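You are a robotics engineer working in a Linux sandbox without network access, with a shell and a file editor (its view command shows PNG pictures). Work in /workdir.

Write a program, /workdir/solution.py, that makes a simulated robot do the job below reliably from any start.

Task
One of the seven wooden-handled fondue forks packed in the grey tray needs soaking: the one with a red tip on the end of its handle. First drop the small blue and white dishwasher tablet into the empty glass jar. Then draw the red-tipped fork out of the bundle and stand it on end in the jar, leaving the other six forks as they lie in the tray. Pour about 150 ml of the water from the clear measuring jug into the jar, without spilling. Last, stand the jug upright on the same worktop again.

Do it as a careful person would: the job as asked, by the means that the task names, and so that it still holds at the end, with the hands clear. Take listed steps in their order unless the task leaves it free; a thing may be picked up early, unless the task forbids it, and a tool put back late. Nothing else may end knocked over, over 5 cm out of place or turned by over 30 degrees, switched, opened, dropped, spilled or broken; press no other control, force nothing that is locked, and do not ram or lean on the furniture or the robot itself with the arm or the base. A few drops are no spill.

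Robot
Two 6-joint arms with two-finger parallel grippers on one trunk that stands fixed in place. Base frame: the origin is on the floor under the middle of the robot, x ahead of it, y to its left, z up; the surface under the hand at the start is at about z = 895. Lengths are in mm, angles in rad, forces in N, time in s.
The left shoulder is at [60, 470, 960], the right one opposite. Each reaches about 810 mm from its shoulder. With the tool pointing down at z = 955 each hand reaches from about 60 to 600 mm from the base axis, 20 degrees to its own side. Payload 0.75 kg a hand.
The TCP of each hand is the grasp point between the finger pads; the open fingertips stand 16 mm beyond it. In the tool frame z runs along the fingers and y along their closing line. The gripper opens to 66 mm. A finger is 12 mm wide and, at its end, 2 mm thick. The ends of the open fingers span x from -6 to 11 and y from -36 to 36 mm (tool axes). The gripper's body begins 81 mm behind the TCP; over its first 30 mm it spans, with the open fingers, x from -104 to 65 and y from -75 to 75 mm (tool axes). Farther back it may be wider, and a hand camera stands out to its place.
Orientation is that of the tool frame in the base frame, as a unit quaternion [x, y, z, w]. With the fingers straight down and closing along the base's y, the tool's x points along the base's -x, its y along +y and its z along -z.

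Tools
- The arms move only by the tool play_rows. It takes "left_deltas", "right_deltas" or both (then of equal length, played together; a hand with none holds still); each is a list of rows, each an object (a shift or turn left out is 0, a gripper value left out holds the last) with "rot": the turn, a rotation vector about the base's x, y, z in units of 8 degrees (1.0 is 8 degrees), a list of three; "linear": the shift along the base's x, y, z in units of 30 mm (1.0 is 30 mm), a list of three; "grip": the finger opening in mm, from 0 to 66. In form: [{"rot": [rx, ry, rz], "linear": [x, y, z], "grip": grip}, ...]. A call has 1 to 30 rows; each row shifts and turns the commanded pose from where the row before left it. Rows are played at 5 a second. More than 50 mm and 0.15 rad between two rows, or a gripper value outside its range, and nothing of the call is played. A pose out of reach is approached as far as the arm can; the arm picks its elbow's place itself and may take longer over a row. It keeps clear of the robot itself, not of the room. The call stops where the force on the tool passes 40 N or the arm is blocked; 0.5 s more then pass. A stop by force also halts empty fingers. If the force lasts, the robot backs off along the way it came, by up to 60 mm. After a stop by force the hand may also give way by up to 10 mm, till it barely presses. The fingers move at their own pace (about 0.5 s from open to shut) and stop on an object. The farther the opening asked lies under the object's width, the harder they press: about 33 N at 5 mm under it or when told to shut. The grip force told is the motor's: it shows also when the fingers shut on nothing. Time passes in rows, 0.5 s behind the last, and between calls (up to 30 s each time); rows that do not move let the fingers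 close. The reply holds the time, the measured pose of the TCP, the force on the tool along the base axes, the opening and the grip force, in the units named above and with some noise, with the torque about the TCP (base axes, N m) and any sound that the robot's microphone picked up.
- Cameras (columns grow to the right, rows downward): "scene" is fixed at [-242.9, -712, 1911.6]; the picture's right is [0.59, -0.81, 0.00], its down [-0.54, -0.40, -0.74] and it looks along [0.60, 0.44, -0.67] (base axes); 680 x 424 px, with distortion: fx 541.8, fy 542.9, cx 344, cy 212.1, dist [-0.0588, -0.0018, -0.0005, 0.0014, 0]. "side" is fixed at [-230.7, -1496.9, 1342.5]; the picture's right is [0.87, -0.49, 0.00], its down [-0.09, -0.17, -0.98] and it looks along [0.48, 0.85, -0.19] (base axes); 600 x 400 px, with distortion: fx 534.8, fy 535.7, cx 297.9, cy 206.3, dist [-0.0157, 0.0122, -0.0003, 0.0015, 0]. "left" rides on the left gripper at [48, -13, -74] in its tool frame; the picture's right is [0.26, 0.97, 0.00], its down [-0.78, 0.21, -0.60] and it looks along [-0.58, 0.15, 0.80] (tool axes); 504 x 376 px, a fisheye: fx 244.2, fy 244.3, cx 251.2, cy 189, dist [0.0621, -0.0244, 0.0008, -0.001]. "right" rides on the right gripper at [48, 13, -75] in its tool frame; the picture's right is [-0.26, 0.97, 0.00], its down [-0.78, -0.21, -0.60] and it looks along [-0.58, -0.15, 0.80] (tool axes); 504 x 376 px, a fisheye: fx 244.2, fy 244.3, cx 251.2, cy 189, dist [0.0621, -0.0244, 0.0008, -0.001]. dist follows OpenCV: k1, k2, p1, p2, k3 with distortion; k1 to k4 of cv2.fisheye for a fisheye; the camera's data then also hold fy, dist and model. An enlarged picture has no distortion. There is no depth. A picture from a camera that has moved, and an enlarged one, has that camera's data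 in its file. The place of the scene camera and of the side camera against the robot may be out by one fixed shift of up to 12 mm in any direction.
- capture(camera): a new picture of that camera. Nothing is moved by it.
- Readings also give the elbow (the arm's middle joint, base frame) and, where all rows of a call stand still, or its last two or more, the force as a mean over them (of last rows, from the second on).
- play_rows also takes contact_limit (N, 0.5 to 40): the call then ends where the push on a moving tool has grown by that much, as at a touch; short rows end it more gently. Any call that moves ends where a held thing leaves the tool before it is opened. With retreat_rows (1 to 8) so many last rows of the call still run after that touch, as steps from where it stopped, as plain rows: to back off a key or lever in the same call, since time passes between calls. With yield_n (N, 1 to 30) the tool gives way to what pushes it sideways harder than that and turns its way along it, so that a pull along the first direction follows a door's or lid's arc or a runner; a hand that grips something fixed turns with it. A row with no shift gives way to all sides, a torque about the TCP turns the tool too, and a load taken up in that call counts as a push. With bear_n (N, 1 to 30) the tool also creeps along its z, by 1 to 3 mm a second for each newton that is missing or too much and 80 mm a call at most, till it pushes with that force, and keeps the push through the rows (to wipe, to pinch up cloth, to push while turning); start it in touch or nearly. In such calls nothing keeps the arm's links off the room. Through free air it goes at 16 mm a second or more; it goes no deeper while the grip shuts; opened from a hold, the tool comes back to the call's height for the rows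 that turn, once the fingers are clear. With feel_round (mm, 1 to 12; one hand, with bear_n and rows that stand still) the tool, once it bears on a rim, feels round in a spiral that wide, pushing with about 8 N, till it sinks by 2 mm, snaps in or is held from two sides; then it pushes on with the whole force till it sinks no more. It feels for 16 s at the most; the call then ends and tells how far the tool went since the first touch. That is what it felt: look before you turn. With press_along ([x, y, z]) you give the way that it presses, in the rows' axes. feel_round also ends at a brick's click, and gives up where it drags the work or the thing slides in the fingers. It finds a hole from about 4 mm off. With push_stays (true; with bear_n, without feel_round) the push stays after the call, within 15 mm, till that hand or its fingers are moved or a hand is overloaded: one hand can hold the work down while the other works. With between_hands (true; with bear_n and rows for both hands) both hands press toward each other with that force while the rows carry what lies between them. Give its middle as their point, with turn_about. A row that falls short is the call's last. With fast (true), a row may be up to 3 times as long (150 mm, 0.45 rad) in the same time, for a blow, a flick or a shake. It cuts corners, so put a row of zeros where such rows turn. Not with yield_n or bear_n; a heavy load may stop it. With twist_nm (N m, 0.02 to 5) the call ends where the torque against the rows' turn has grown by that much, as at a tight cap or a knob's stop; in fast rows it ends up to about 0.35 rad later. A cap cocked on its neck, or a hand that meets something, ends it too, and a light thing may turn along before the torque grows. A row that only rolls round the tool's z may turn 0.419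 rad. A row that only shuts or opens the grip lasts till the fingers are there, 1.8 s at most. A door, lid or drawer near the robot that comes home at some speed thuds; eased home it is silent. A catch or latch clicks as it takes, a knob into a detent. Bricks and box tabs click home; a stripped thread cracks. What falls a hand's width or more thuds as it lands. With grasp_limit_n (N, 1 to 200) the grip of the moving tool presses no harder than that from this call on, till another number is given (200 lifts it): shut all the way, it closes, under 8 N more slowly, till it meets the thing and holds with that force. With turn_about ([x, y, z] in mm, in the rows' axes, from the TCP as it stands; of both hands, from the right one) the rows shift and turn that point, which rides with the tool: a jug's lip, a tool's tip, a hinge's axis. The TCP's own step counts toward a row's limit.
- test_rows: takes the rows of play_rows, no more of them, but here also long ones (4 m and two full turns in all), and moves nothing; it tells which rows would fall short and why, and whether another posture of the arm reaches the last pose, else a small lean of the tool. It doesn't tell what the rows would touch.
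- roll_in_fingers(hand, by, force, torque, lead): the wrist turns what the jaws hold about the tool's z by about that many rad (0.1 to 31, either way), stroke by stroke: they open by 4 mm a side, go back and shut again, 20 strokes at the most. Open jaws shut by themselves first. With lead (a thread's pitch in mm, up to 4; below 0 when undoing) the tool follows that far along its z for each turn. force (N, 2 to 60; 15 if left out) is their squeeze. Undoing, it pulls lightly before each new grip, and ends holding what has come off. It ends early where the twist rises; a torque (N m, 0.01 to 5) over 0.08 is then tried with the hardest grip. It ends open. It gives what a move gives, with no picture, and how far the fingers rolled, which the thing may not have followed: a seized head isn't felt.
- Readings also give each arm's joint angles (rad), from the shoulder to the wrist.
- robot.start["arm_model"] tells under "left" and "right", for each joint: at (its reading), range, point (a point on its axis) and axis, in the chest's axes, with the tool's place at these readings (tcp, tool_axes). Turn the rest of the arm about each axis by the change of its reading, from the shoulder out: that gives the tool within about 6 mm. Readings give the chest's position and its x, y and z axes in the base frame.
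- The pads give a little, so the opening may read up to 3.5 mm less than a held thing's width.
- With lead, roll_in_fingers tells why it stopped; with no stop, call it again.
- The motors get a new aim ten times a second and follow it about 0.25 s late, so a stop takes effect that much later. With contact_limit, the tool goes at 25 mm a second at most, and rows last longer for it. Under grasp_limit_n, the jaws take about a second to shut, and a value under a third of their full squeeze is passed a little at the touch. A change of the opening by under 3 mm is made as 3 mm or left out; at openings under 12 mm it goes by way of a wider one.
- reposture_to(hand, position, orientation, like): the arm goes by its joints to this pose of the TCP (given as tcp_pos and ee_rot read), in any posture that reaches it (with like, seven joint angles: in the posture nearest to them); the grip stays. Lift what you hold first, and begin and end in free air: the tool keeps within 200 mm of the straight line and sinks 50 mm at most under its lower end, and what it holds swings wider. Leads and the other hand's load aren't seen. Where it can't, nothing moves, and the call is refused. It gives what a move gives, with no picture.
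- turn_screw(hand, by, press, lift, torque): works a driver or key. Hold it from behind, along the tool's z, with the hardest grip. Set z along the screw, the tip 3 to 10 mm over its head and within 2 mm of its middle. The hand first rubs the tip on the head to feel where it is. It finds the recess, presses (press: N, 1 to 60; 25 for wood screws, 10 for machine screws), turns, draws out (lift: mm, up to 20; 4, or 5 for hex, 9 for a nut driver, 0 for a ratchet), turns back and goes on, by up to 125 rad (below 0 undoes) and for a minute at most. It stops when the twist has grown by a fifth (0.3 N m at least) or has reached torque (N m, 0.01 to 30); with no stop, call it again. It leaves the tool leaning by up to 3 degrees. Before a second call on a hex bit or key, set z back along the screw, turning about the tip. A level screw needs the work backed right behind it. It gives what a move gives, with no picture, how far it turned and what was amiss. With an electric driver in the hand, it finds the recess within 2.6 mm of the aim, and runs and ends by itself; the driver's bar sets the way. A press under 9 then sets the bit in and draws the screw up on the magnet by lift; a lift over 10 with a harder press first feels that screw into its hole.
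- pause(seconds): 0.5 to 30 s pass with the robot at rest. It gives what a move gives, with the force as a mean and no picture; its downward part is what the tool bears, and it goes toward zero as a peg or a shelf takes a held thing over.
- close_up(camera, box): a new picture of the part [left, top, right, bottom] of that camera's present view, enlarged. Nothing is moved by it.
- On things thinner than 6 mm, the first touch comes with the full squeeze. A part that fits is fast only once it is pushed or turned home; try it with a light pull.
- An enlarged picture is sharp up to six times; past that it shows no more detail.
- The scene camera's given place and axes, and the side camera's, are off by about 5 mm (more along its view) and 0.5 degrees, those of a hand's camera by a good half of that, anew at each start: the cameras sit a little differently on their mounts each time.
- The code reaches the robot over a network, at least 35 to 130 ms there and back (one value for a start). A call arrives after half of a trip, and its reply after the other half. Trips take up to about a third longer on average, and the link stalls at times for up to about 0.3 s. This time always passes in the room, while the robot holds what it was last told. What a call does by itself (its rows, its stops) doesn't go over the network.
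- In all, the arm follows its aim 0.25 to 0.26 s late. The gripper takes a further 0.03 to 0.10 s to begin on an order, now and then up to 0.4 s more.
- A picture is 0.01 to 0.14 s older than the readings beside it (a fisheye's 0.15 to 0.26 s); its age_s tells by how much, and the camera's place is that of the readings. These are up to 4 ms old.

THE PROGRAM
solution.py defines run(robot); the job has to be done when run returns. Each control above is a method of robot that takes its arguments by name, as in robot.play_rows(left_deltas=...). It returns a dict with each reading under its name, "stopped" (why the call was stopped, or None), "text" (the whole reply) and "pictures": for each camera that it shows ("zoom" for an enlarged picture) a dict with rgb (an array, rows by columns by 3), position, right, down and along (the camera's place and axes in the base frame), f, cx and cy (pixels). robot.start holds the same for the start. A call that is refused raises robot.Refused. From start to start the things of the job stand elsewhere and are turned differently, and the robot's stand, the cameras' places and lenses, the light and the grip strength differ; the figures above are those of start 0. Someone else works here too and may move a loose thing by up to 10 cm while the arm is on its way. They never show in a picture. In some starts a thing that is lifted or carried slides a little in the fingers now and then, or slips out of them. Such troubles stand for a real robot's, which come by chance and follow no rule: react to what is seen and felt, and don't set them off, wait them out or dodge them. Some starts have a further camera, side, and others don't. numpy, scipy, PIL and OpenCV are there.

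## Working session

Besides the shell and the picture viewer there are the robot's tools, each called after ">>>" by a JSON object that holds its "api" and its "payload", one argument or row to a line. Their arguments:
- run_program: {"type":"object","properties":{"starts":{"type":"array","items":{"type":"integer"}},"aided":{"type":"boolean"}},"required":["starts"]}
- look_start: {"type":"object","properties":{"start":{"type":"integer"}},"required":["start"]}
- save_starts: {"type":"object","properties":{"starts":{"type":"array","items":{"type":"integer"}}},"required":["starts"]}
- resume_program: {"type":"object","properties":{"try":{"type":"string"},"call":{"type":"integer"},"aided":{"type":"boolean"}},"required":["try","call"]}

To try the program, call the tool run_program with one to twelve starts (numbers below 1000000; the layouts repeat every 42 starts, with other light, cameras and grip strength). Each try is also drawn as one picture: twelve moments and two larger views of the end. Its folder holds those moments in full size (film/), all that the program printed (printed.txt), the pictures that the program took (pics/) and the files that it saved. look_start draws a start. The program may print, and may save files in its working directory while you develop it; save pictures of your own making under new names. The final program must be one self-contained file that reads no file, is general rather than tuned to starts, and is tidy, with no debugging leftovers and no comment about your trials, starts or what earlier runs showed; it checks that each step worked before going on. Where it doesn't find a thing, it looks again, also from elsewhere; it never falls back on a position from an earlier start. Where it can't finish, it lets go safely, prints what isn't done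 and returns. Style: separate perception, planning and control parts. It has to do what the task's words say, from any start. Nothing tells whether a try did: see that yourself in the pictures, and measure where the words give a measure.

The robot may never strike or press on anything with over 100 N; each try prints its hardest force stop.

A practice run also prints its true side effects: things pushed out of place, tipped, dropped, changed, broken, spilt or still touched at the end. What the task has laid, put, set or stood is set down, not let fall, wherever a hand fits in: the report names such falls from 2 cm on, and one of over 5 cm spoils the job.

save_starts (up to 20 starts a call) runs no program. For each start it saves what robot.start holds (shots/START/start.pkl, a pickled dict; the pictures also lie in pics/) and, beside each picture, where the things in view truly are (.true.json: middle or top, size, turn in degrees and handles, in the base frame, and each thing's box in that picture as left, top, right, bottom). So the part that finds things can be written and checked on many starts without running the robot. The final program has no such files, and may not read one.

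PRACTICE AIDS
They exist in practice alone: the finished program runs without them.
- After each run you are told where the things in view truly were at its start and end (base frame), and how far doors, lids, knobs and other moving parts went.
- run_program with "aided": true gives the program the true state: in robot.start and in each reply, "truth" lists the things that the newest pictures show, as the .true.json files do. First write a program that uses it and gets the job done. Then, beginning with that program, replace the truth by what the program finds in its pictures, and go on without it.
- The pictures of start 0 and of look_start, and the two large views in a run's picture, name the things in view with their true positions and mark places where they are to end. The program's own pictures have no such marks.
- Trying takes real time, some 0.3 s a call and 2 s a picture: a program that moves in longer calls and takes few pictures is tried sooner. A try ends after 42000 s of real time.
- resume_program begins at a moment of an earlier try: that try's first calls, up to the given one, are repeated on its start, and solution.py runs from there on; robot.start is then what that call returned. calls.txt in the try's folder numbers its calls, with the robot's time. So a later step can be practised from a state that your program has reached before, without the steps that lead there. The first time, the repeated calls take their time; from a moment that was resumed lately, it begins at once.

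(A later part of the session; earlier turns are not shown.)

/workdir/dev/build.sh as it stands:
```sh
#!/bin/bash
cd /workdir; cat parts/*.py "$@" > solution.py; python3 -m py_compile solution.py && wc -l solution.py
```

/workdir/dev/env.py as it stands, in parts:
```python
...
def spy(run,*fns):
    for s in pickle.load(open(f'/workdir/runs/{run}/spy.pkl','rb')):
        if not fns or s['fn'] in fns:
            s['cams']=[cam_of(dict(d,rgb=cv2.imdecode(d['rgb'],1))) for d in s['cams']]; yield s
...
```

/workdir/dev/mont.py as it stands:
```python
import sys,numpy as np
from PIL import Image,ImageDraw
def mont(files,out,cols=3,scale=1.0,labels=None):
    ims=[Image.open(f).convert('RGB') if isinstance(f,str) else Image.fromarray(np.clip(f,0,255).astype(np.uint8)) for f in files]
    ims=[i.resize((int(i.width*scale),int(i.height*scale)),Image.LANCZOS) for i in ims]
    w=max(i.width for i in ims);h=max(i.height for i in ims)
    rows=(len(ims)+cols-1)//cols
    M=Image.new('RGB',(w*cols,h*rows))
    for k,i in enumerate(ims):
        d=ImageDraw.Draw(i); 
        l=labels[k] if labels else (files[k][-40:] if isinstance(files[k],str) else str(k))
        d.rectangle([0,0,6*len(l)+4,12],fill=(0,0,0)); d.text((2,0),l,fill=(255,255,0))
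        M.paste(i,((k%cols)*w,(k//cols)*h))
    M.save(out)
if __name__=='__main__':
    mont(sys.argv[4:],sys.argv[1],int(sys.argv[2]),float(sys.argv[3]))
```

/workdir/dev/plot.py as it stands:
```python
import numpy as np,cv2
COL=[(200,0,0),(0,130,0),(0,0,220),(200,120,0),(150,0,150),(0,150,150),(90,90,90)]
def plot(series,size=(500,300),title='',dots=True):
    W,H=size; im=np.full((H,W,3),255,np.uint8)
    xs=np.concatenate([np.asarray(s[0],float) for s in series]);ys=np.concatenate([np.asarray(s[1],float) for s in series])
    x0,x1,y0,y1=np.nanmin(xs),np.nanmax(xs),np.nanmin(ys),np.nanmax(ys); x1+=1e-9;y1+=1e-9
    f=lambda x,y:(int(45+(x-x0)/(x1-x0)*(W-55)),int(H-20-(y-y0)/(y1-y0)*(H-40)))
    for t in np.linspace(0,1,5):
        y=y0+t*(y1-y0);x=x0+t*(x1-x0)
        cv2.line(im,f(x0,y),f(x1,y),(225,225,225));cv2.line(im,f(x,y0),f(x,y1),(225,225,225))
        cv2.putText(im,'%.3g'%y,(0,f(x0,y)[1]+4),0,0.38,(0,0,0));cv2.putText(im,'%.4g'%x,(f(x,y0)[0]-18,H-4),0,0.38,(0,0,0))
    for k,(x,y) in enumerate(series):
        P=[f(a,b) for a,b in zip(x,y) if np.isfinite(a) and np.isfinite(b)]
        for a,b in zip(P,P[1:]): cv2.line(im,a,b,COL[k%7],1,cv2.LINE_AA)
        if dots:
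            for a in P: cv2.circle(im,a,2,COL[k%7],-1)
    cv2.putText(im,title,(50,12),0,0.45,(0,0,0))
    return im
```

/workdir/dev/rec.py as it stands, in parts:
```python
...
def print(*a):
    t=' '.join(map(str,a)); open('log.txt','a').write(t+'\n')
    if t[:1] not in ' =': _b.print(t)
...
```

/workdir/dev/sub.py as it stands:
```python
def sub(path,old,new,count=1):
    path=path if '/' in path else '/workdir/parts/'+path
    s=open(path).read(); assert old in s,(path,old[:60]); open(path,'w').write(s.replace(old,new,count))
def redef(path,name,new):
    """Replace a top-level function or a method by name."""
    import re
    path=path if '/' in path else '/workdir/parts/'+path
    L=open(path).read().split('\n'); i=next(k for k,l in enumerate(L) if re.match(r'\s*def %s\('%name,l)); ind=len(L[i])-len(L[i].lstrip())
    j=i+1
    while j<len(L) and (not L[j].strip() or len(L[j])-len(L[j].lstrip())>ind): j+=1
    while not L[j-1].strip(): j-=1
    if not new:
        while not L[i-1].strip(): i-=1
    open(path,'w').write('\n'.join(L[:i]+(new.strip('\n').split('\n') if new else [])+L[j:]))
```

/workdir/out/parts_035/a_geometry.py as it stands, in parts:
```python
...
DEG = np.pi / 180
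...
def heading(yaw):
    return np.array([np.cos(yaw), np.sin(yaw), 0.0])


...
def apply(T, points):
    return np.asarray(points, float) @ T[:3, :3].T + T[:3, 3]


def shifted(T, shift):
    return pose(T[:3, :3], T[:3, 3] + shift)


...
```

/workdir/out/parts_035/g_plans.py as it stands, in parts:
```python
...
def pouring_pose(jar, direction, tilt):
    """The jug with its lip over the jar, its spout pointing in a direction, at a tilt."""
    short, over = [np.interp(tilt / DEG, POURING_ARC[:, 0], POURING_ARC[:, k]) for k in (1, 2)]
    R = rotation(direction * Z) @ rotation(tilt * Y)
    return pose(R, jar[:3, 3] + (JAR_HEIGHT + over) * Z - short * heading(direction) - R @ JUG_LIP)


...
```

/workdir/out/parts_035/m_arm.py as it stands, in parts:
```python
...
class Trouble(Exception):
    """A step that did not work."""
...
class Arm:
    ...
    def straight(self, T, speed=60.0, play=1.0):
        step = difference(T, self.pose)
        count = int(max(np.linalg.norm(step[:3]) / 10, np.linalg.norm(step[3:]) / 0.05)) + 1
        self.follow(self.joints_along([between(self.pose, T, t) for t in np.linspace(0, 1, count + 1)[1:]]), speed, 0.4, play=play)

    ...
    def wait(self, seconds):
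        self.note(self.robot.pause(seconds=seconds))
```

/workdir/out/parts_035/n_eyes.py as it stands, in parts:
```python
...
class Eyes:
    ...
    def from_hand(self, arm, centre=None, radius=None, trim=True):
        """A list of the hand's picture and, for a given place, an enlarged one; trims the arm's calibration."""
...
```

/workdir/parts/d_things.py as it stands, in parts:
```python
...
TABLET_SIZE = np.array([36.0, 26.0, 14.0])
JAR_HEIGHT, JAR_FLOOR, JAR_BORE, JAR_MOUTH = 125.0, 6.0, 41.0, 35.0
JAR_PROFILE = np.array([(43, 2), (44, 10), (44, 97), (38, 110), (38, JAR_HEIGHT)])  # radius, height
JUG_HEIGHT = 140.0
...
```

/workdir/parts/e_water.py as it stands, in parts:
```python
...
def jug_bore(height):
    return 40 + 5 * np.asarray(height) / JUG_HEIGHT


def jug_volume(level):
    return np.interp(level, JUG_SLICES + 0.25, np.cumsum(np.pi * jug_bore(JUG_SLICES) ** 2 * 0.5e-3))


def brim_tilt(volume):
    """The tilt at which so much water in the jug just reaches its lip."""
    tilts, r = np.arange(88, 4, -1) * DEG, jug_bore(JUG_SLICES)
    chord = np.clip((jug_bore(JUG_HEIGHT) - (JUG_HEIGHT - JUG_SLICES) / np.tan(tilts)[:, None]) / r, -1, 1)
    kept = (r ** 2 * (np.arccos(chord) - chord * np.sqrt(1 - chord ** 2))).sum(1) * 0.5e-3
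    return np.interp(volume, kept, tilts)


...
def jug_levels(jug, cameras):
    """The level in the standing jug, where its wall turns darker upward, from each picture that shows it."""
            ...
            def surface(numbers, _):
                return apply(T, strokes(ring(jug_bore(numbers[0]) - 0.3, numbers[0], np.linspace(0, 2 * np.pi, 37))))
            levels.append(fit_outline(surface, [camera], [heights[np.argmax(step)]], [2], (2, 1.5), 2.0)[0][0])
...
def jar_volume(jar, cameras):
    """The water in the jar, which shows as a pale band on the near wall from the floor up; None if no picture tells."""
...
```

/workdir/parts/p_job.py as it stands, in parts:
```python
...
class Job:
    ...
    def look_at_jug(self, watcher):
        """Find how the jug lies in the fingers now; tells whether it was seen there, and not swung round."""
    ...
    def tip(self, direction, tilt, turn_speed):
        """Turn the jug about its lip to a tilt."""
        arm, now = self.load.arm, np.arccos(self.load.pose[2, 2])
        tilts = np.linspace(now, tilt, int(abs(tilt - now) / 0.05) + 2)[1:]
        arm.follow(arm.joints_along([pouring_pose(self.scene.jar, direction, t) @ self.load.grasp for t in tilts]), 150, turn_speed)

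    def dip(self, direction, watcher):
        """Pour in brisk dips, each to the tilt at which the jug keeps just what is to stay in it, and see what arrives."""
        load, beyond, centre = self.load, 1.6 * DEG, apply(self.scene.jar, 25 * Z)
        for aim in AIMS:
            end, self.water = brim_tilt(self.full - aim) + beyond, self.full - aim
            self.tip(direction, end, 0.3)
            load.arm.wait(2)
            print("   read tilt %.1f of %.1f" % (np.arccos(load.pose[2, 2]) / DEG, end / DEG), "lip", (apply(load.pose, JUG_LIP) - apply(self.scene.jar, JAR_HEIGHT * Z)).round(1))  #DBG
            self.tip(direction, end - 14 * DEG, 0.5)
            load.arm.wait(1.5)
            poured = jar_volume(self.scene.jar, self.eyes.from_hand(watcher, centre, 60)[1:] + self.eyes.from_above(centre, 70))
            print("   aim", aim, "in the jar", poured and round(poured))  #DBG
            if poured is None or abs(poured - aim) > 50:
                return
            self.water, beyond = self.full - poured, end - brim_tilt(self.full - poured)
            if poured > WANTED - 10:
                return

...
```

>>> {"api": "resume_program", "payload": {
  "try": "035_start1056",
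  "call": 250
}}

```text
start 1056: the program ran to its end; ended at 602 s after 89 calls; force stops 0; side effects: none; picture: runs/036_start1056/film.png
truly, at the start (base frame, mm): dishwasher tablet middle [346.0, 57.0, 902.0], turned 30.0 degrees; empty jar middle [451.0, 23.0, 957.0], turned -37.0 degrees; fondue fork middle [320.0, -258.0, 916.0], turned -90.0 degrees; empty jar top [451.0, 23.0, 901.0], turned -37.0 degrees; measuring jug middle [527.0, -181.0, 965.0], turned -88.0 degrees; right worktop top [430.0, -350.0, 895.0], turned -90.0 degrees; fondue fork middle [299.0, -258.0, 916.0], turned -90.0 degrees; fondue fork middle [341.0, -258.0, 916.0], turned -90.0 degrees; thermometer button middle [316.0, -682.0, 917.0], slid to -0.0 (shut 0.0, open 5.0); fork tray middle [320.0, -261.0, 910.0], turned 0.0 degrees; kettle switch middle [553.0, -538.0, 933.0], turned to 0.0 degrees (shut 0.0, open 14.0); tap spout middle [605.0, 590.0, 1033.0], turned to 0.0 degrees (shut -25.0, open 55.0); fondue fork middle [278.0, -258.0, 916.0], turned -90.0 degrees; fondue fork middle [257.0, -258.0, 916.0], turned -90.0 degrees; kettle lid middle [651.0, -485.0, 1110.0], turned to -0.0 degrees (shut 0.0, open 82.0); probe thermometer middle [352.0, -781.0, 904.0], turned -160.0 degrees
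truly, at the end (base frame, mm): dishwasher tablet middle [457.0, 0.0, 919.0], turned 38.0 degrees; empty jar middle [451.0, 24.0, 957.0], turned -38.0 degrees; fondue fork middle [471.0, 9.0, 1008.0], turned 142.0 degrees; empty jar top [451.0, 24.0, 901.0], turned -38.0 degrees; measuring jug middle [526.0, -185.0, 965.0], turned -89.0 degrees; right worktop top [430.0, -350.0, 895.0], turned -90.0 degrees; fondue fork middle [299.0, -258.0, 916.0], turned -90.0 degrees; fondue fork middle [341.0, -258.0, 916.0], turned -90.0 degrees; thermometer button middle [316.0, -682.0, 917.0], slid to -0.0 (shut 0.0, open 5.0); probe thermometer middle [352.0, -781.0, 904.0], turned -160.0 degrees; cooker front left knob middle [230.0, -970.0, 857.0], turned to 180.0 degrees (shut 180.0, open 0.0)
truly, parts that move: thermometer button slides from 0 (shut) to 5 (open) mm: -0 at the start, -0 to -0 on the way, -0 at the end; kettle switch turns from 0 (shut) to 14 (open) degrees: 0 at the start, 0 to 0 on the way, 0 at the end; tap spout turns from -25 (shut) to 55 (open) degrees: 0 at the start, 0 to 0 on the way, 0 at the end; kettle lid turns from 0 (shut) to 82 (open) degrees: -0 at the start, -0 to -0 on the way, -0 at the end; cooker front left knob turns from 180 (shut) to 0 (open) degrees: 180 at the start, 180 to 180 on the way, 180 at the end; kitchen tap lever turns from 0 (shut) to 32 (open) degrees: -0 at the start, -0 to -0 on the way, -0 at the end; top cutlery drawer slides from 0 (shut) to 410 (open) mm: 0 at the start, 0 to 0 on the way, 0 at the end; compost bucket handle turns from 0 (shut) to 170 (open) degrees: -0 at the start, -0 to -0 on the way, -0 at the end
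--- live from call 251
Done: the tablet and the fork are in the jar, with about 154 ml of water.
```

```bash
cd /workdir && export OMP_NUM_THREADS=1 && sed -n '/live from/,$p' runs/036_start1056/log.txt; cat > dev/t_jar4.py <<'EOF'
exec(open('/workdir/dev/env.py').read())
import PIL.Image
rows=[]
for run in sys.argv[1:]:
    for s in spy(run,'jar_volume'):
        rows.append(np.vstack([cv2.resize(c.rgb.clip(0,255).astype(np.uint8),(400,round(400*c.size[1]/c.size[0]))) for c in s['cams']]))
h=max(r.shape[0] for r in rows)
PIL.Image.fromarray(np.hstack([np.pad(r,((0,h-r.shape[0]),(0,0),(0,0))) for r in rows])).save('out/m.png')
EOF
python3 dev/t_jar4.py 036_start1056
```

```text
--- live from call 251
      held 1.12 1 [0 1 1 1 0 0] tilt 59.4
   water 207 ready 59.6 end 82.1 [251]
   read tilt 76.3 of 76.6 lip [-6.5  3.  21.2]
      bands [[0.044, 18.5], [0.002, 19.0]]
   aim 100 in the jar 85
   read tilt 79.0 of 79.6 lip [-6.4  4.9 19.4]
      bands [[0.041, 24.75], [0.002, 25.0]]
   aim 120 in the jar 118
   read tilt 80.9 of 81.2 lip [-7.6  6.4 19.5]
      bands [[0.038, 28.5], [0.002, 29.25]]
   aim 135 in the jar 137
   read tilt 81.9 of 82.4 lip [-7.   4.9 16.4]
      bands [[0.033, 30.25], [0.002, 31.0]]
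   aim 150 in the jar 147
      held 1.34 1 [ 1 -1  0 -1 -1 -6] tilt 2.5
   put down [ 530. -206.] 0.6
      wood [95. 95. 96.]
      tablet shares [0.12, 0.12, 0.12, 0.12, 0.5, 0.0, 0.42, 0.04, 0.0, 0.04, 0.04]
      standing votes 7.95 14
      levels [15.3, 13.3, 14.3, 13.8, 15.4, 14.4]
   found [None, [602.0, -146.0], [452.0, 23.0], [528.0, -209.0]] -89 in jar False True water 53
Done: the tablet and the fork are in the jar, with about 154 ml of water.
```

View /workdir/out/m.png

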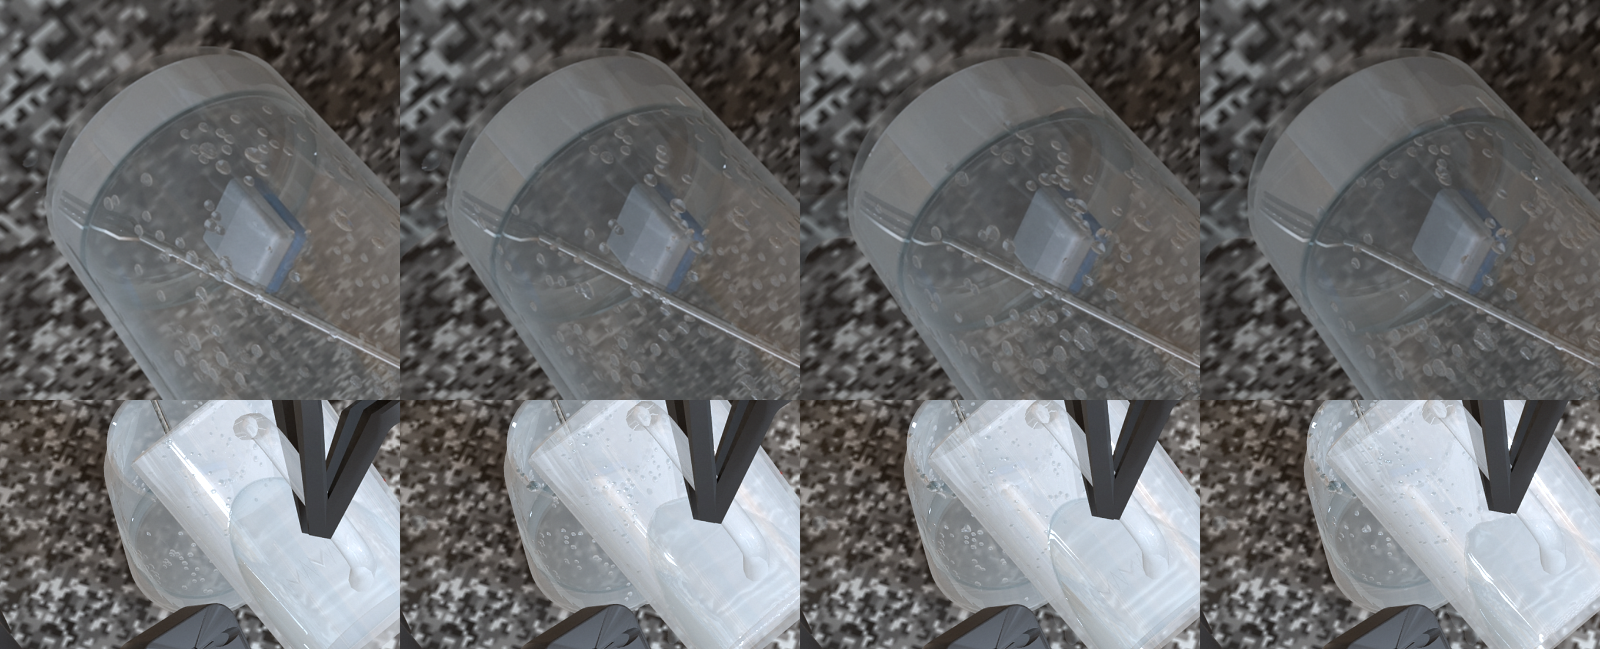

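```bash
cd /workdir && cat > exp/e17.py <<'EOF'

RESUME=('035_start1056',250)
class _End(BaseException): pass
def _dip(self,direction,watcher):
    self.scene.jar=shifted(self.scene.jar,-85*heading(direction)+10*Z)
    self.load.arm.straight(pouring_pose(self.scene.jar,direction,58*DEG)@self.load.grasp,speed=30)
    self.tip(direction,98*DEG,0.15); self.load.arm.wait(5)
    print('emptied; full by level',self.full)
    raise Trouble('end of the measurement')
Job.dip=_dip
Job.recover=lambda self:None
_n=[0]; _lo=Job.look_over
def _look(self):
    if self.pours: raise Trouble('stop')
    _lo(self)
Job.look_over=_look
EOF
dev/build.sh exp/e17.py dev/rec.py
```

```text
2429 solution.py
```

>>> {"api": "resume_program", "payload": {
  "try": "035_start1056",
  "call": 250
}}

```text
start 1056: the program ran to its end; ended at 479 s after 4 calls; force stops 0; side effects: spilled 195 ml or g; measuring jug is still touched; something was spilt; measuring jug does not stay where it was left; picture: runs/037_start1056/film.png
truly, at the start (base frame, mm): dishwasher tablet middle [346.0, 57.0, 902.0], turned 30.0 degrees; empty jar middle [451.0, 23.0, 957.0], turned -37.0 degrees; fondue fork middle [320.0, -258.0, 916.0], turned -90.0 degrees; empty jar top [451.0, 23.0, 901.0], turned -37.0 degrees; measuring jug middle [527.0, -181.0, 965.0], turned -88.0 degrees; right worktop top [430.0, -350.0, 895.0], turned -90.0 degrees; fondue fork middle [299.0, -258.0, 916.0], turned -90.0 degrees; fondue fork middle [341.0, -258.0, 916.0], turned -90.0 degrees; thermometer button middle [316.0, -682.0, 917.0], slid to -0.0 (shut 0.0, open 5.0); fork tray middle [320.0, -261.0, 910.0], turned 0.0 degrees; kettle switch middle [553.0, -538.0, 933.0], turned to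 0.0 degrees (shut 0.0, open 14.0); tap spout middle [605.0, 590.0, 1033.0], turned to 0.0 degrees (shut -25.0, open 55.0); fondue fork middle [278.0, -258.0, 916.0], turned -90.0 degrees; fondue fork middle [257.0, -258.0, 916.0], turned -90.0 degrees; kettle lid middle [651.0, -485.0, 1110.0], turned to -0.0 degrees (shut 0.0, open 82.0); probe thermometer middle [352.0, -781.0, 904.0], turned -160.0 degrees
truly, at the end (base frame, mm): dishwasher tablet middle [456.0, 0.0, 919.0], turned 38.0 degrees; empty jar middle [451.0, 24.0, 957.0], turned -38.0 degrees; fondue fork middle [471.0, 9.0, 1008.0], turned 142.0 degrees; empty jar top [451.0, 24.0, 901.0], turned -38.0 degrees; measuring jug middle [249.0, 140.0, 1046.0], turned -37.0 degrees; right worktop top [430.0, -350.0, 895.0], turned -90.0 degrees; fondue fork middle [299.0, -258.0, 916.0], turned -90.0 degrees; fondue fork middle [341.0, -258.0, 916.0], turned -90.0 degrees; compost bucket middle [655.0, 165.0, 963.0], turned -90.0 degrees; compost bucket handle middle [723.0, 165.0, 1017.0], turned to -0.0 degrees (shut 0.0, open 170.0); dish soap bottle middle [745.0, 306.0, 995.0], turned -82.0 degrees; wooden block middle [660.0, -35.0, 1005.0], turned -90.0 degrees; top cutlery drawer middle [445.0, -25.0, 796.0], slid to 0.0 (shut 0.0, open 410.0); soap pump middle [761.0, 442.0, 1034.0], slid to -0.0 (shut 0.0, open 12.0); pot holder middle [829.0, 128.0, 1132.0], turned -90.0 degrees; soap dispenser middle [765.0, 442.0, 949.0], turned -90.0 degrees
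truly, parts that move: thermometer button slides from 0 (shut) to 5 (open) mm: -0 at the start, -0 to -0 on the way, -0 at the end; kettle switch turns from 0 (shut) to 14 (open) degrees: 0 at the start, 0 to 0 on the way, 0 at the end; tap spout turns from -25 (shut) to 55 (open) degrees: 0 at the start, 0 to 0 on the way, 0 at the end; kettle lid turns from 0 (shut) to 82 (open) degrees: -0 at the start, -0 to -0 on the way, -0 at the end; compost bucket handle turns from 0 (shut) to 170 (open) degrees: -0 at the start, -0 to -0 on the way, -0 at the end; top cutlery drawer slides from 0 (shut) to 410 (open) mm: 0 at the start, 0 to 0 on the way, 0 at the end; soap pump slides from 0 (shut) to 12 (open) mm: -0 at the start, -0 to -0 on the way, -0 at the end
--- live from call 251
emptied; full by level 206.77927470406095
While pouring the water: end of the measurement.
Given up: stop. Not done: pouring the water.
```

```bash
cd /workdir && ls runs/037_start1056/film; python3 -c "
import PIL.Image
im=PIL.Image.open('runs/037_start1056/film.png'); print(im.size)"
```

```text
00_426s.png
01_426s.png
02_426s.png
03_461s.png
04_461s.png
05_461s.png
06_461s.png
07_461s.png
08_461s.png
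09_479s.png
10_479s.png
11_479s.png
(1280, 1000)
```

View /workdir/runs/037_start1056/film.png

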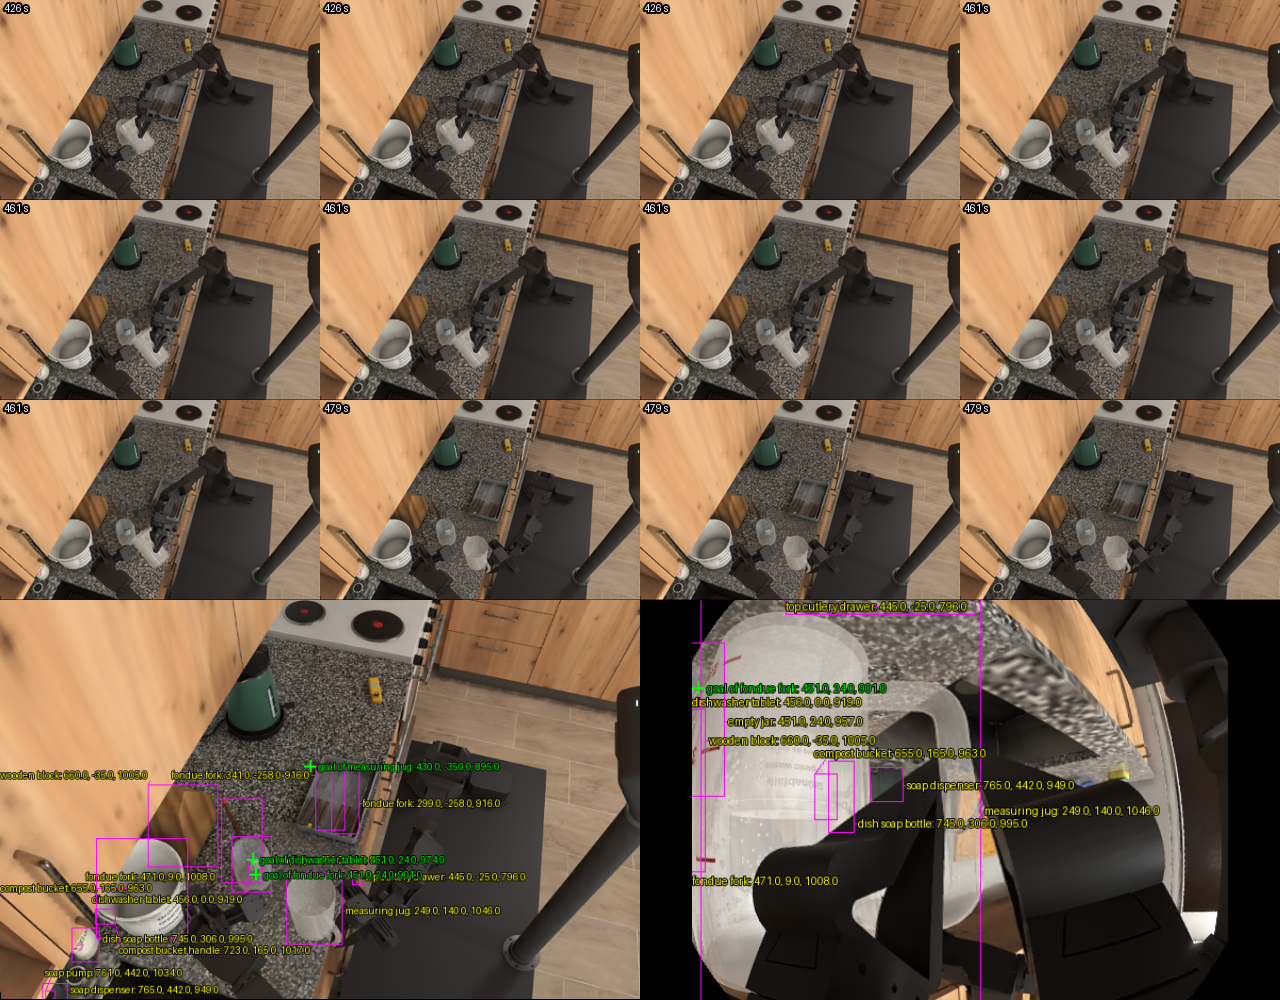

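```bash
cd /workdir && python3 - <<'EOF'
s=open('exp/e17.py').read()
s=s.replace("def _dip(self,direction,watcher):\n","_d=Job.dip\ndef _dip(self,direction,watcher):\n    _d(self,direction,watcher); print('by the jar',self.full-self.water); self.tip(direction,58*DEG,0.3)\n")
s=s.replace("    print('emptied;","    jar_volume(shifted(self.scene.jar,85*heading(direction)-10*Z),self.eyes.from_hand(watcher,apply(self.scene.jar,15*Z)+85*heading(direction),60)[1:]); self.tip(direction,58*DEG,0.3); self.look_at_jug(watcher)\n    print('emptied;")
open('exp/e18.py','w').write(s)
EOF
dev/build.sh exp/e18.py dev/rec.py
```

```text
2432 solution.py
```

>>> {"api": "resume_program", "payload": {
  "try": "035_start1056",
  "call": 250
}}

```text
start 1056: the program ran to its end; ended at 508 s after 29 calls; force stops 0; side effects: spilled 45 ml or g; measuring jug is still touched; something was spilt; measuring jug does not stay where it was left; picture: runs/038_start1056/film.png
truly, at the start (base frame, mm): dishwasher tablet middle [346.0, 57.0, 902.0], turned 30.0 degrees; empty jar middle [451.0, 23.0, 957.0], turned -37.0 degrees; fondue fork middle [320.0, -258.0, 916.0], turned -90.0 degrees; empty jar top [451.0, 23.0, 901.0], turned -37.0 degrees; measuring jug middle [527.0, -181.0, 965.0], turned -88.0 degrees; right worktop top [430.0, -350.0, 895.0], turned -90.0 degrees; fondue fork middle [299.0, -258.0, 916.0], turned -90.0 degrees; fondue fork middle [341.0, -258.0, 916.0], turned -90.0 degrees; thermometer button middle [316.0, -682.0, 917.0], slid to -0.0 (shut 0.0, open 5.0); fork tray middle [320.0, -261.0, 910.0], turned 0.0 degrees; kettle switch middle [553.0, -538.0, 933.0], turned to 0.0 degrees (shut 0.0, open 14.0); tap spout middle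 [605.0, 590.0, 1033.0], turned to 0.0 degrees (shut -25.0, open 55.0); fondue fork middle [278.0, -258.0, 916.0], turned -90.0 degrees; fondue fork middle [257.0, -258.0, 916.0], turned -90.0 degrees; kettle lid middle [651.0, -485.0, 1110.0], turned to -0.0 degrees (shut 0.0, open 82.0); probe thermometer middle [352.0, -781.0, 904.0], turned -160.0 degrees
truly, at the end (base frame, mm): dishwasher tablet middle [456.0, -1.0, 919.0], turned 38.0 degrees; empty jar middle [451.0, 24.0, 957.0], turned -38.0 degrees; fondue fork middle [471.0, 9.0, 1008.0], turned 142.0 degrees; empty jar top [451.0, 24.0, 901.0], turned -38.0 degrees; measuring jug middle [252.0, 139.0, 1048.0], turned -37.0 degrees; right worktop top [430.0, -350.0, 895.0], turned -90.0 degrees; fondue fork middle [299.0, -258.0, 916.0], turned -90.0 degrees; fondue fork middle [341.0, -258.0, 916.0], turned -90.0 degrees; compost bucket middle [655.0, 165.0, 963.0], turned -90.0 degrees; compost bucket handle middle [723.0, 165.0, 1017.0], turned to -0.0 degrees (shut 0.0, open 170.0); dish soap bottle middle [745.0, 306.0, 995.0], turned -82.0 degrees; wooden block middle [660.0, -35.0, 1005.0], turned -90.0 degrees; top cutlery drawer middle [445.0, -25.0, 796.0], slid to 0.0 (shut 0.0, open 410.0); soap pump middle [761.0, 442.0, 1034.0], slid to -0.0 (shut 0.0, open 12.0); pot holder middle [829.0, 128.0, 1132.0], turned -90.0 degrees; soap dispenser middle [765.0, 442.0, 949.0], turned -90.0 degrees
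truly, parts that move: thermometer button slides from 0 (shut) to 5 (open) mm: -0 at the start, -0 to -0 on the way, -0 at the end; kettle switch turns from 0 (shut) to 14 (open) degrees: 0 at the start, 0 to 0 on the way, 0 at the end; tap spout turns from -25 (shut) to 55 (open) degrees: 0 at the start, 0 to 0 on the way, 0 at the end; kettle lid turns from 0 (shut) to 82 (open) degrees: -0 at the start, -0 to -0 on the way, -0 at the end; compost bucket handle turns from 0 (shut) to 170 (open) degrees: -0 at the start, -0 to -0 on the way, -0 at the end; top cutlery drawer slides from 0 (shut) to 410 (open) mm: 0 at the start, 0 to 0 on the way, 0 at the end; soap pump slides from 0 (shut) to 12 (open) mm: -0 at the start, -0 to -0 on the way, -0 at the end
--- live from call 251
by the jar 157.20880633457324
emptied; full by level 206.77927470406095
While pouring the water: end of the measurement.
Given up: stop. Not done: the last check.
```

```bash
cd /workdir && export OMP_NUM_THREADS=1 && sed -n '/live from/,$p' runs/038_start1056/log.txt; python3 - <<'EOF'
exec(open('/workdir/dev/env.py').read())
import PIL.Image
s=list(spy('038_start1056','held_jug'))[-1]; j=list(spy('038_start1056','jar_volume'))
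ims=[cv2.resize(c.rgb.clip(0,255).astype(np.uint8),(round(480*c.size[0]/c.size[1]),480)) for c in s['cams']+[j[-1]['cams'][0]]]
PIL.Image.fromarray(np.hstack(ims)).save('out/m.png')
EOF
```

```text
--- live from call 251
      held 1.12 1 [0 1 1 1 0 0] tilt 59.4
   water 207 ready 59.6 end 82.1 [251]
   read tilt 79.7 of 80.2 lip [-5.5  3.1 20.4]
      bands [[0.044, 26.25], [0.002, 26.75]]
   aim 140.0 in the jar 126
   read tilt 82.3 of 82.5 lip [-7.4  5.  17.8]
      bands [[0.031, 32.25], [0.003, 33.25]]
   aim 150.0 in the jar 157
by the jar 157.20880633457324
      bands [[0.03, 32.25]]
      held 1.06 1 [ 2  0  0  0 -2  1] tilt 56.1
emptied; full by level 206.77927470406095
While pouring the water: end of the measurement.
   at [280]
Given up: stop. Not done: the last check.
```

View /workdir/out/m.png

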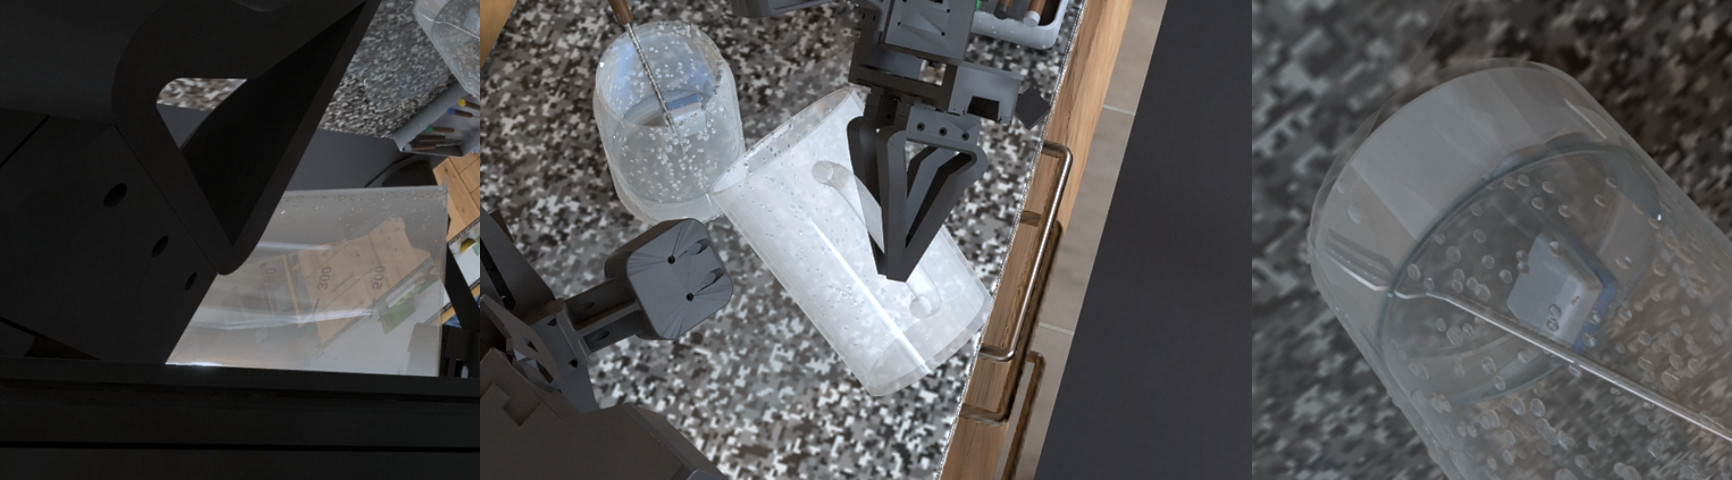

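```bash
cd /workdir && export OMP_NUM_THREADS=1 && cat > /tmp/t.py <<'EOF'
exec(open('/workdir/dev/env.py').read())
import io,contextlib
for run in ('035_start1056','035_start1052','035_start1063'):
  S=list(spy(run,'find_vessels'))
  for s in (S[0],S[-1]):
    for b in (38,39,40,41):
        jug_bore=lambda h,b=b: b+5*np.asarray(h)/JUG_HEIGHT
        with contextlib.redirect_stdout(io.StringIO()): L=np.array(jug_levels(s['res'][1],s['cams']))
        print(run,b,L.round(1),'med %.1f sd %.2f vol %.0f'%(np.median(L),L.std(),jug_volume(np.median(L))))
EOF
python3 /tmp/t.py
```

```text
035_start1056 38 [40.4 40.6 38.  39.  39.9 38.1 41.8] med 39.9 sd 1.29 vol 170
035_start1056 39 [43.9 44.1 42.6 43.5 43.7 43.2 43. ] med 43.5 sd 0.50 vol 197
035_start1056 40 [43.9 44.1 42.3 43.2 43.6 42.6 43.7] med 43.6 sd 0.62 vol 207
035_start1056 41 [44.4 44.6 42.2 43.2 43.6 42.1 44.3] med 43.6 sd 0.95 vol 218
035_start1056 38 [12.3 10.8 10.1 13.3 14.5 13.7] med 12.8 sd 1.57 vol 41
035_start1056 39 [15.5 12.5 14.1 15.1 15.7 14.3] med 14.7 sd 1.07 vol 52
035_start1056 40 [15.5 13.2 14.8 14.5 16.6 14.9] med 14.9 sd 1.03 vol 56
035_start1056 41 [16.5 13.3 15.2 14.5 17.4 15.4] med 15.3 sd 1.31 vol 61
035_start1052 38 [46.6 46.6 47.4 47.2 50.5] med 47.2 sd 1.43 vol 206
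035_start1052 39 [50.3 50.4 50.7 50.5 51. ] med 50.5 sd 0.25 vol 234
035_start1052 40 [50.  50.  50.9 50.6 50.9] med 50.6 sd 0.42 vol 246
035_start1052 41 [49.8 49.7 50.9 50.8 51.1] med 50.8 sd 0.59 vol 259
035_start1052 38 [22.5 22.5 21.  21.3 18.3 23. ] med 21.9 sd 1.56 vol 83
035_start1052 39 [25.7 25.6 24.1 25.3 20.5 24. ] med 24.7 sd 1.78 vol 101
035_start1052 40 [25.5 25.5 24.4 25.2 21.8 24.4] med 24.8 sd 1.27 vol 107
035_start1052 41 [25.4 25.4 24.6 25.3 22.1 24.9] med 25.1 sd 1.18 vol 114
035_start1063 38 [45.2 41.7 42.9 43.1 41.3 45.3 44.3] med 43.1 sd 1.50 vol 185
035_start1063 39 [47.2 44.  46.5 44.7 45.9 46.4 45.1] med 45.9 sd 1.04 vol 210
035_start1063 40 [47.3 45.5 47.1 46.3 47.  46.7] med 46.9 sd 0.61 vol 225
035_start1063 41 [47.4 46.  47.5 47.2 47.3 48. ] med 47.4 sd 0.62 vol 239
035_start1063 38 [16.4 19.6 15.4] med 16.4 sd 1.78 vol 57
035_start1063 39 [18.6 20.  17.4] med 18.6 sd 1.06 vol 71
035_start1063 40 [18.4 20.1 17.9] med 18.4 sd 0.93 vol 74
035_start1063 41 [18.5 20.4 18. ] med 18.5 sd 1.04 vol 78
```

```bash
cd /workdir && export OMP_NUM_THREADS=1 && python3 - <<'EOF'
exec(open('/workdir/dev/sub.py').read())
sub('e_water.py','return 40 + 5 *','return 39 + 5 *')
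sub('e_water.py','jug_bore(numbers[0]) - 0.3,','jug_bore(numbers[0]),')
sub('d_things.py','125.0, 6.0, 41.0, 35.0','125.0, 6.0, 40.0, 35.0')
exec(open('/workdir/dev/env.py').read())
for end,band,lev in [(78.5,27.5,50.5),(79.1,34.25,49.3),(82.1,30.25,43.5),(81,33.25,45.5),(78.2,30.5,51),(76.6,18.5,43.5),(79.6,24.75,43.5),(81.2,28.5,43.5),(82.4,30.25,43.5),(80.2,26.25,43.5),(82.5,32.25,43.5)]:
    p=np.pi*1600*band/1000-13.1; f=jug_volume(lev); print(end,round(f),round(p),'beyond %.1f'%(end-brim_tilt(f-p)/DEG))
print([(v,round(brim_tilt(v)/DEG,1)) for v in (20,30,40,50,60,80,100,120,200,250)])
EOF
```

```text
78.5 233 125 beyond 3.7
79.1 227 159 beyond 0.7
82.1 197 139 beyond 2.7
81 207 154 beyond 1.2
78.2 236 140 beyond 2.4
76.6 197 80 beyond 2.6
79.6 197 111 beyond 2.9
81.2 197 130 beyond 2.7
82.4 197 139 beyond 3.0
80.2 197 119 beyond 2.8
82.5 197 149 beyond 2.1
[(20, np.float64(83.8)), (30, np.float64(82.5)), (40, np.float64(81.3)), (50, np.float64(80.2)), (60, np.float64(79.2)), (80, np.float64(77.2)), (100, np.float64(75.5)), (120, np.float64(73.8)), (200, np.float64(67.8)), (250, np.float64(64.4))]
```

```bash
cd /workdir && sed -i 's/load, beyond, centre = self.load, 1.6 \* DEG/load, beyond, centre = self.load, 2.2 * DEG/' parts/p_job.py && grep -vE "levels|wood|tablet shares|standing votes" runs/035_start1068/log.txt | cut -c1-170
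```

```text
      tablet likeness [0.21, 0.07, 0.17, 0.18] [428.  -9.  34.]
      tablet likeness [0.93, 0.16, 0.57, 0.54] [294. 134.  11.]
      tablet likeness [0.07, 0.25, 0.29, 0.21] [ 634. -424.   52.]
   found [[294.0, 135.0], [406.0, -4.0], [510.0, 153.0], [664.0, -158.0]] -4 in jar False False water 246
== drop_tablet [27]
      tablet again [0.94] [ 0.9  0.5  0.   0.   0.  -1.2]
      tablet again [0.94] [ 0.1 -0.2  0.   0.   0.  -0.3]
      opening [25.1, 25.1, 25.1]
      refind 1.23 [-1.1, 1.3]
      refind 1.2 [0.5, 1.2]
      tablet likeness [0.21, 0.05, 0.17, 0.18] [428.  -9.  34.]
      tablet likeness [0.14, 0.24, 0.22, 0.13] [ 634. -424.   55.]
   found [None, [406.0, -4.0], [510.0, 153.0], [664.0, -159.0]] -4 in jar True False water 246
== stand_fork [98]
   fork shut right 95 [0.3 1.1 0.4] 1.0
      opening [8.9, 8.9, 8.9]
While standing the fork in the jar: the red tip is not to be seen in the fingers.
   at [132]
   put down [405.  -4.] 0.9
   found [None, [405.0, -4.0], [510.0, 153.0], [664.0, -159.0]] -4 in jar True False water 247
== stand_fork [181]
While standing the fork in the jar: the fingers do not get between the forks.
   at [201]
   found [None, [404.0, -3.0], [510.0, 153.0], [664.0, -159.0]] -4 in jar True False water 248
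== stand_fork [240]
   fork shut right 95 [-0.1  0.5  0.9] 1.2
      opening [8.9, 8.9, 8.9]
While standing the fork in the jar: the red tip is not to be seen in the fingers.
   at [276]
   put down [403.  -3.] 0.3
   found [None, [405.0, -3.0], [510.0, 153.0], [664.0, -159.0]] -4 in jar True False water 247
== stand_fork [324]
   fork shut left 55 [ 0.3  2.7 -0.6] 0.8
      opening [8.9, 8.9, 8.9]
   held [[-0.7, -2.3, 3.9], [-2.4, 2.1, 3.8]]
      refind 1.23 [-0.9, 0.8]
   down [ 0.3 -0.1 -0.8] prongs [-11.   -5.7   8.3]
   found [None, None, [510.0, 153.0], [664.0, -159.0]] -4 in jar False True water 248
== fill_jar [410]
   restage right [-86.   7.  76.] [544.  21.] 0
      refind 1.33 [-1.1, 1.2]
      refind 1.2 [-0.8, 0.7]
      opening [8.2, 8.2, 8.2]
      held 1.17 1 [-4 -3 -1 -2  3 -1] tilt 7.6
   put down [544.  21.] 0.5
   found [None, None, [510.0, 153.0], [546.0, 20.0]] -1 in jar True True water 249
== fill_jar [480]
   restage right [-86.   7.  76.] [396.  80.] 0
      refind 1.47 [-0.7, 0.5]
      refind 1.27 [-0.3, 0.3]
      opening [8.2, 8.2, 8.2]
      held 1.26 1 [-3 -4 -2 -2  2 -1] tilt 7.7
   put down [396.  80.] 0.9
   found [None, None, [510.0, 152.0], [393.0, 82.0]] -1 in jar False True water 248
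== fill_jar [549]
   pour left [-87.  -8.  79.] 0
      refind 1.36 [0.3, 0.7]
      refind 1.33 [0.2, 1.0]
      opening [7.3, 6.9, 6.9]
      held 1.15 1 [ 0  4 -3  2  1  0] tilt 6.1
      refind 1.21 [-0.9, 0.9]
      held 1.32 1 [-6  8  4  1  1  1] tilt 1.3
      held 1.33 1 [ 3 -6 -1 -2 -1  0] tilt 28.6
      held 1.24 1 [ 1 -1  0  0  0  0] tilt 48.5
      refind 1.22 [-0.2, 3.1]
      held 1.25 1 [0 0 0 0 0 0] tilt 56.7
   water 248 ready 56.8 end 78.2 [606]
   read tilt 78.2 lip [-7.8  0.2 15.3]
      held 1.33 1 [-2  5  3  2  0 -1] tilt 1.8
While pouring the water: there is no room for the jug.
   at [619]
Given up: there is no room for the jug. Not done: the last check.
The hands could not be cleared either: there is no room for the jug.
```

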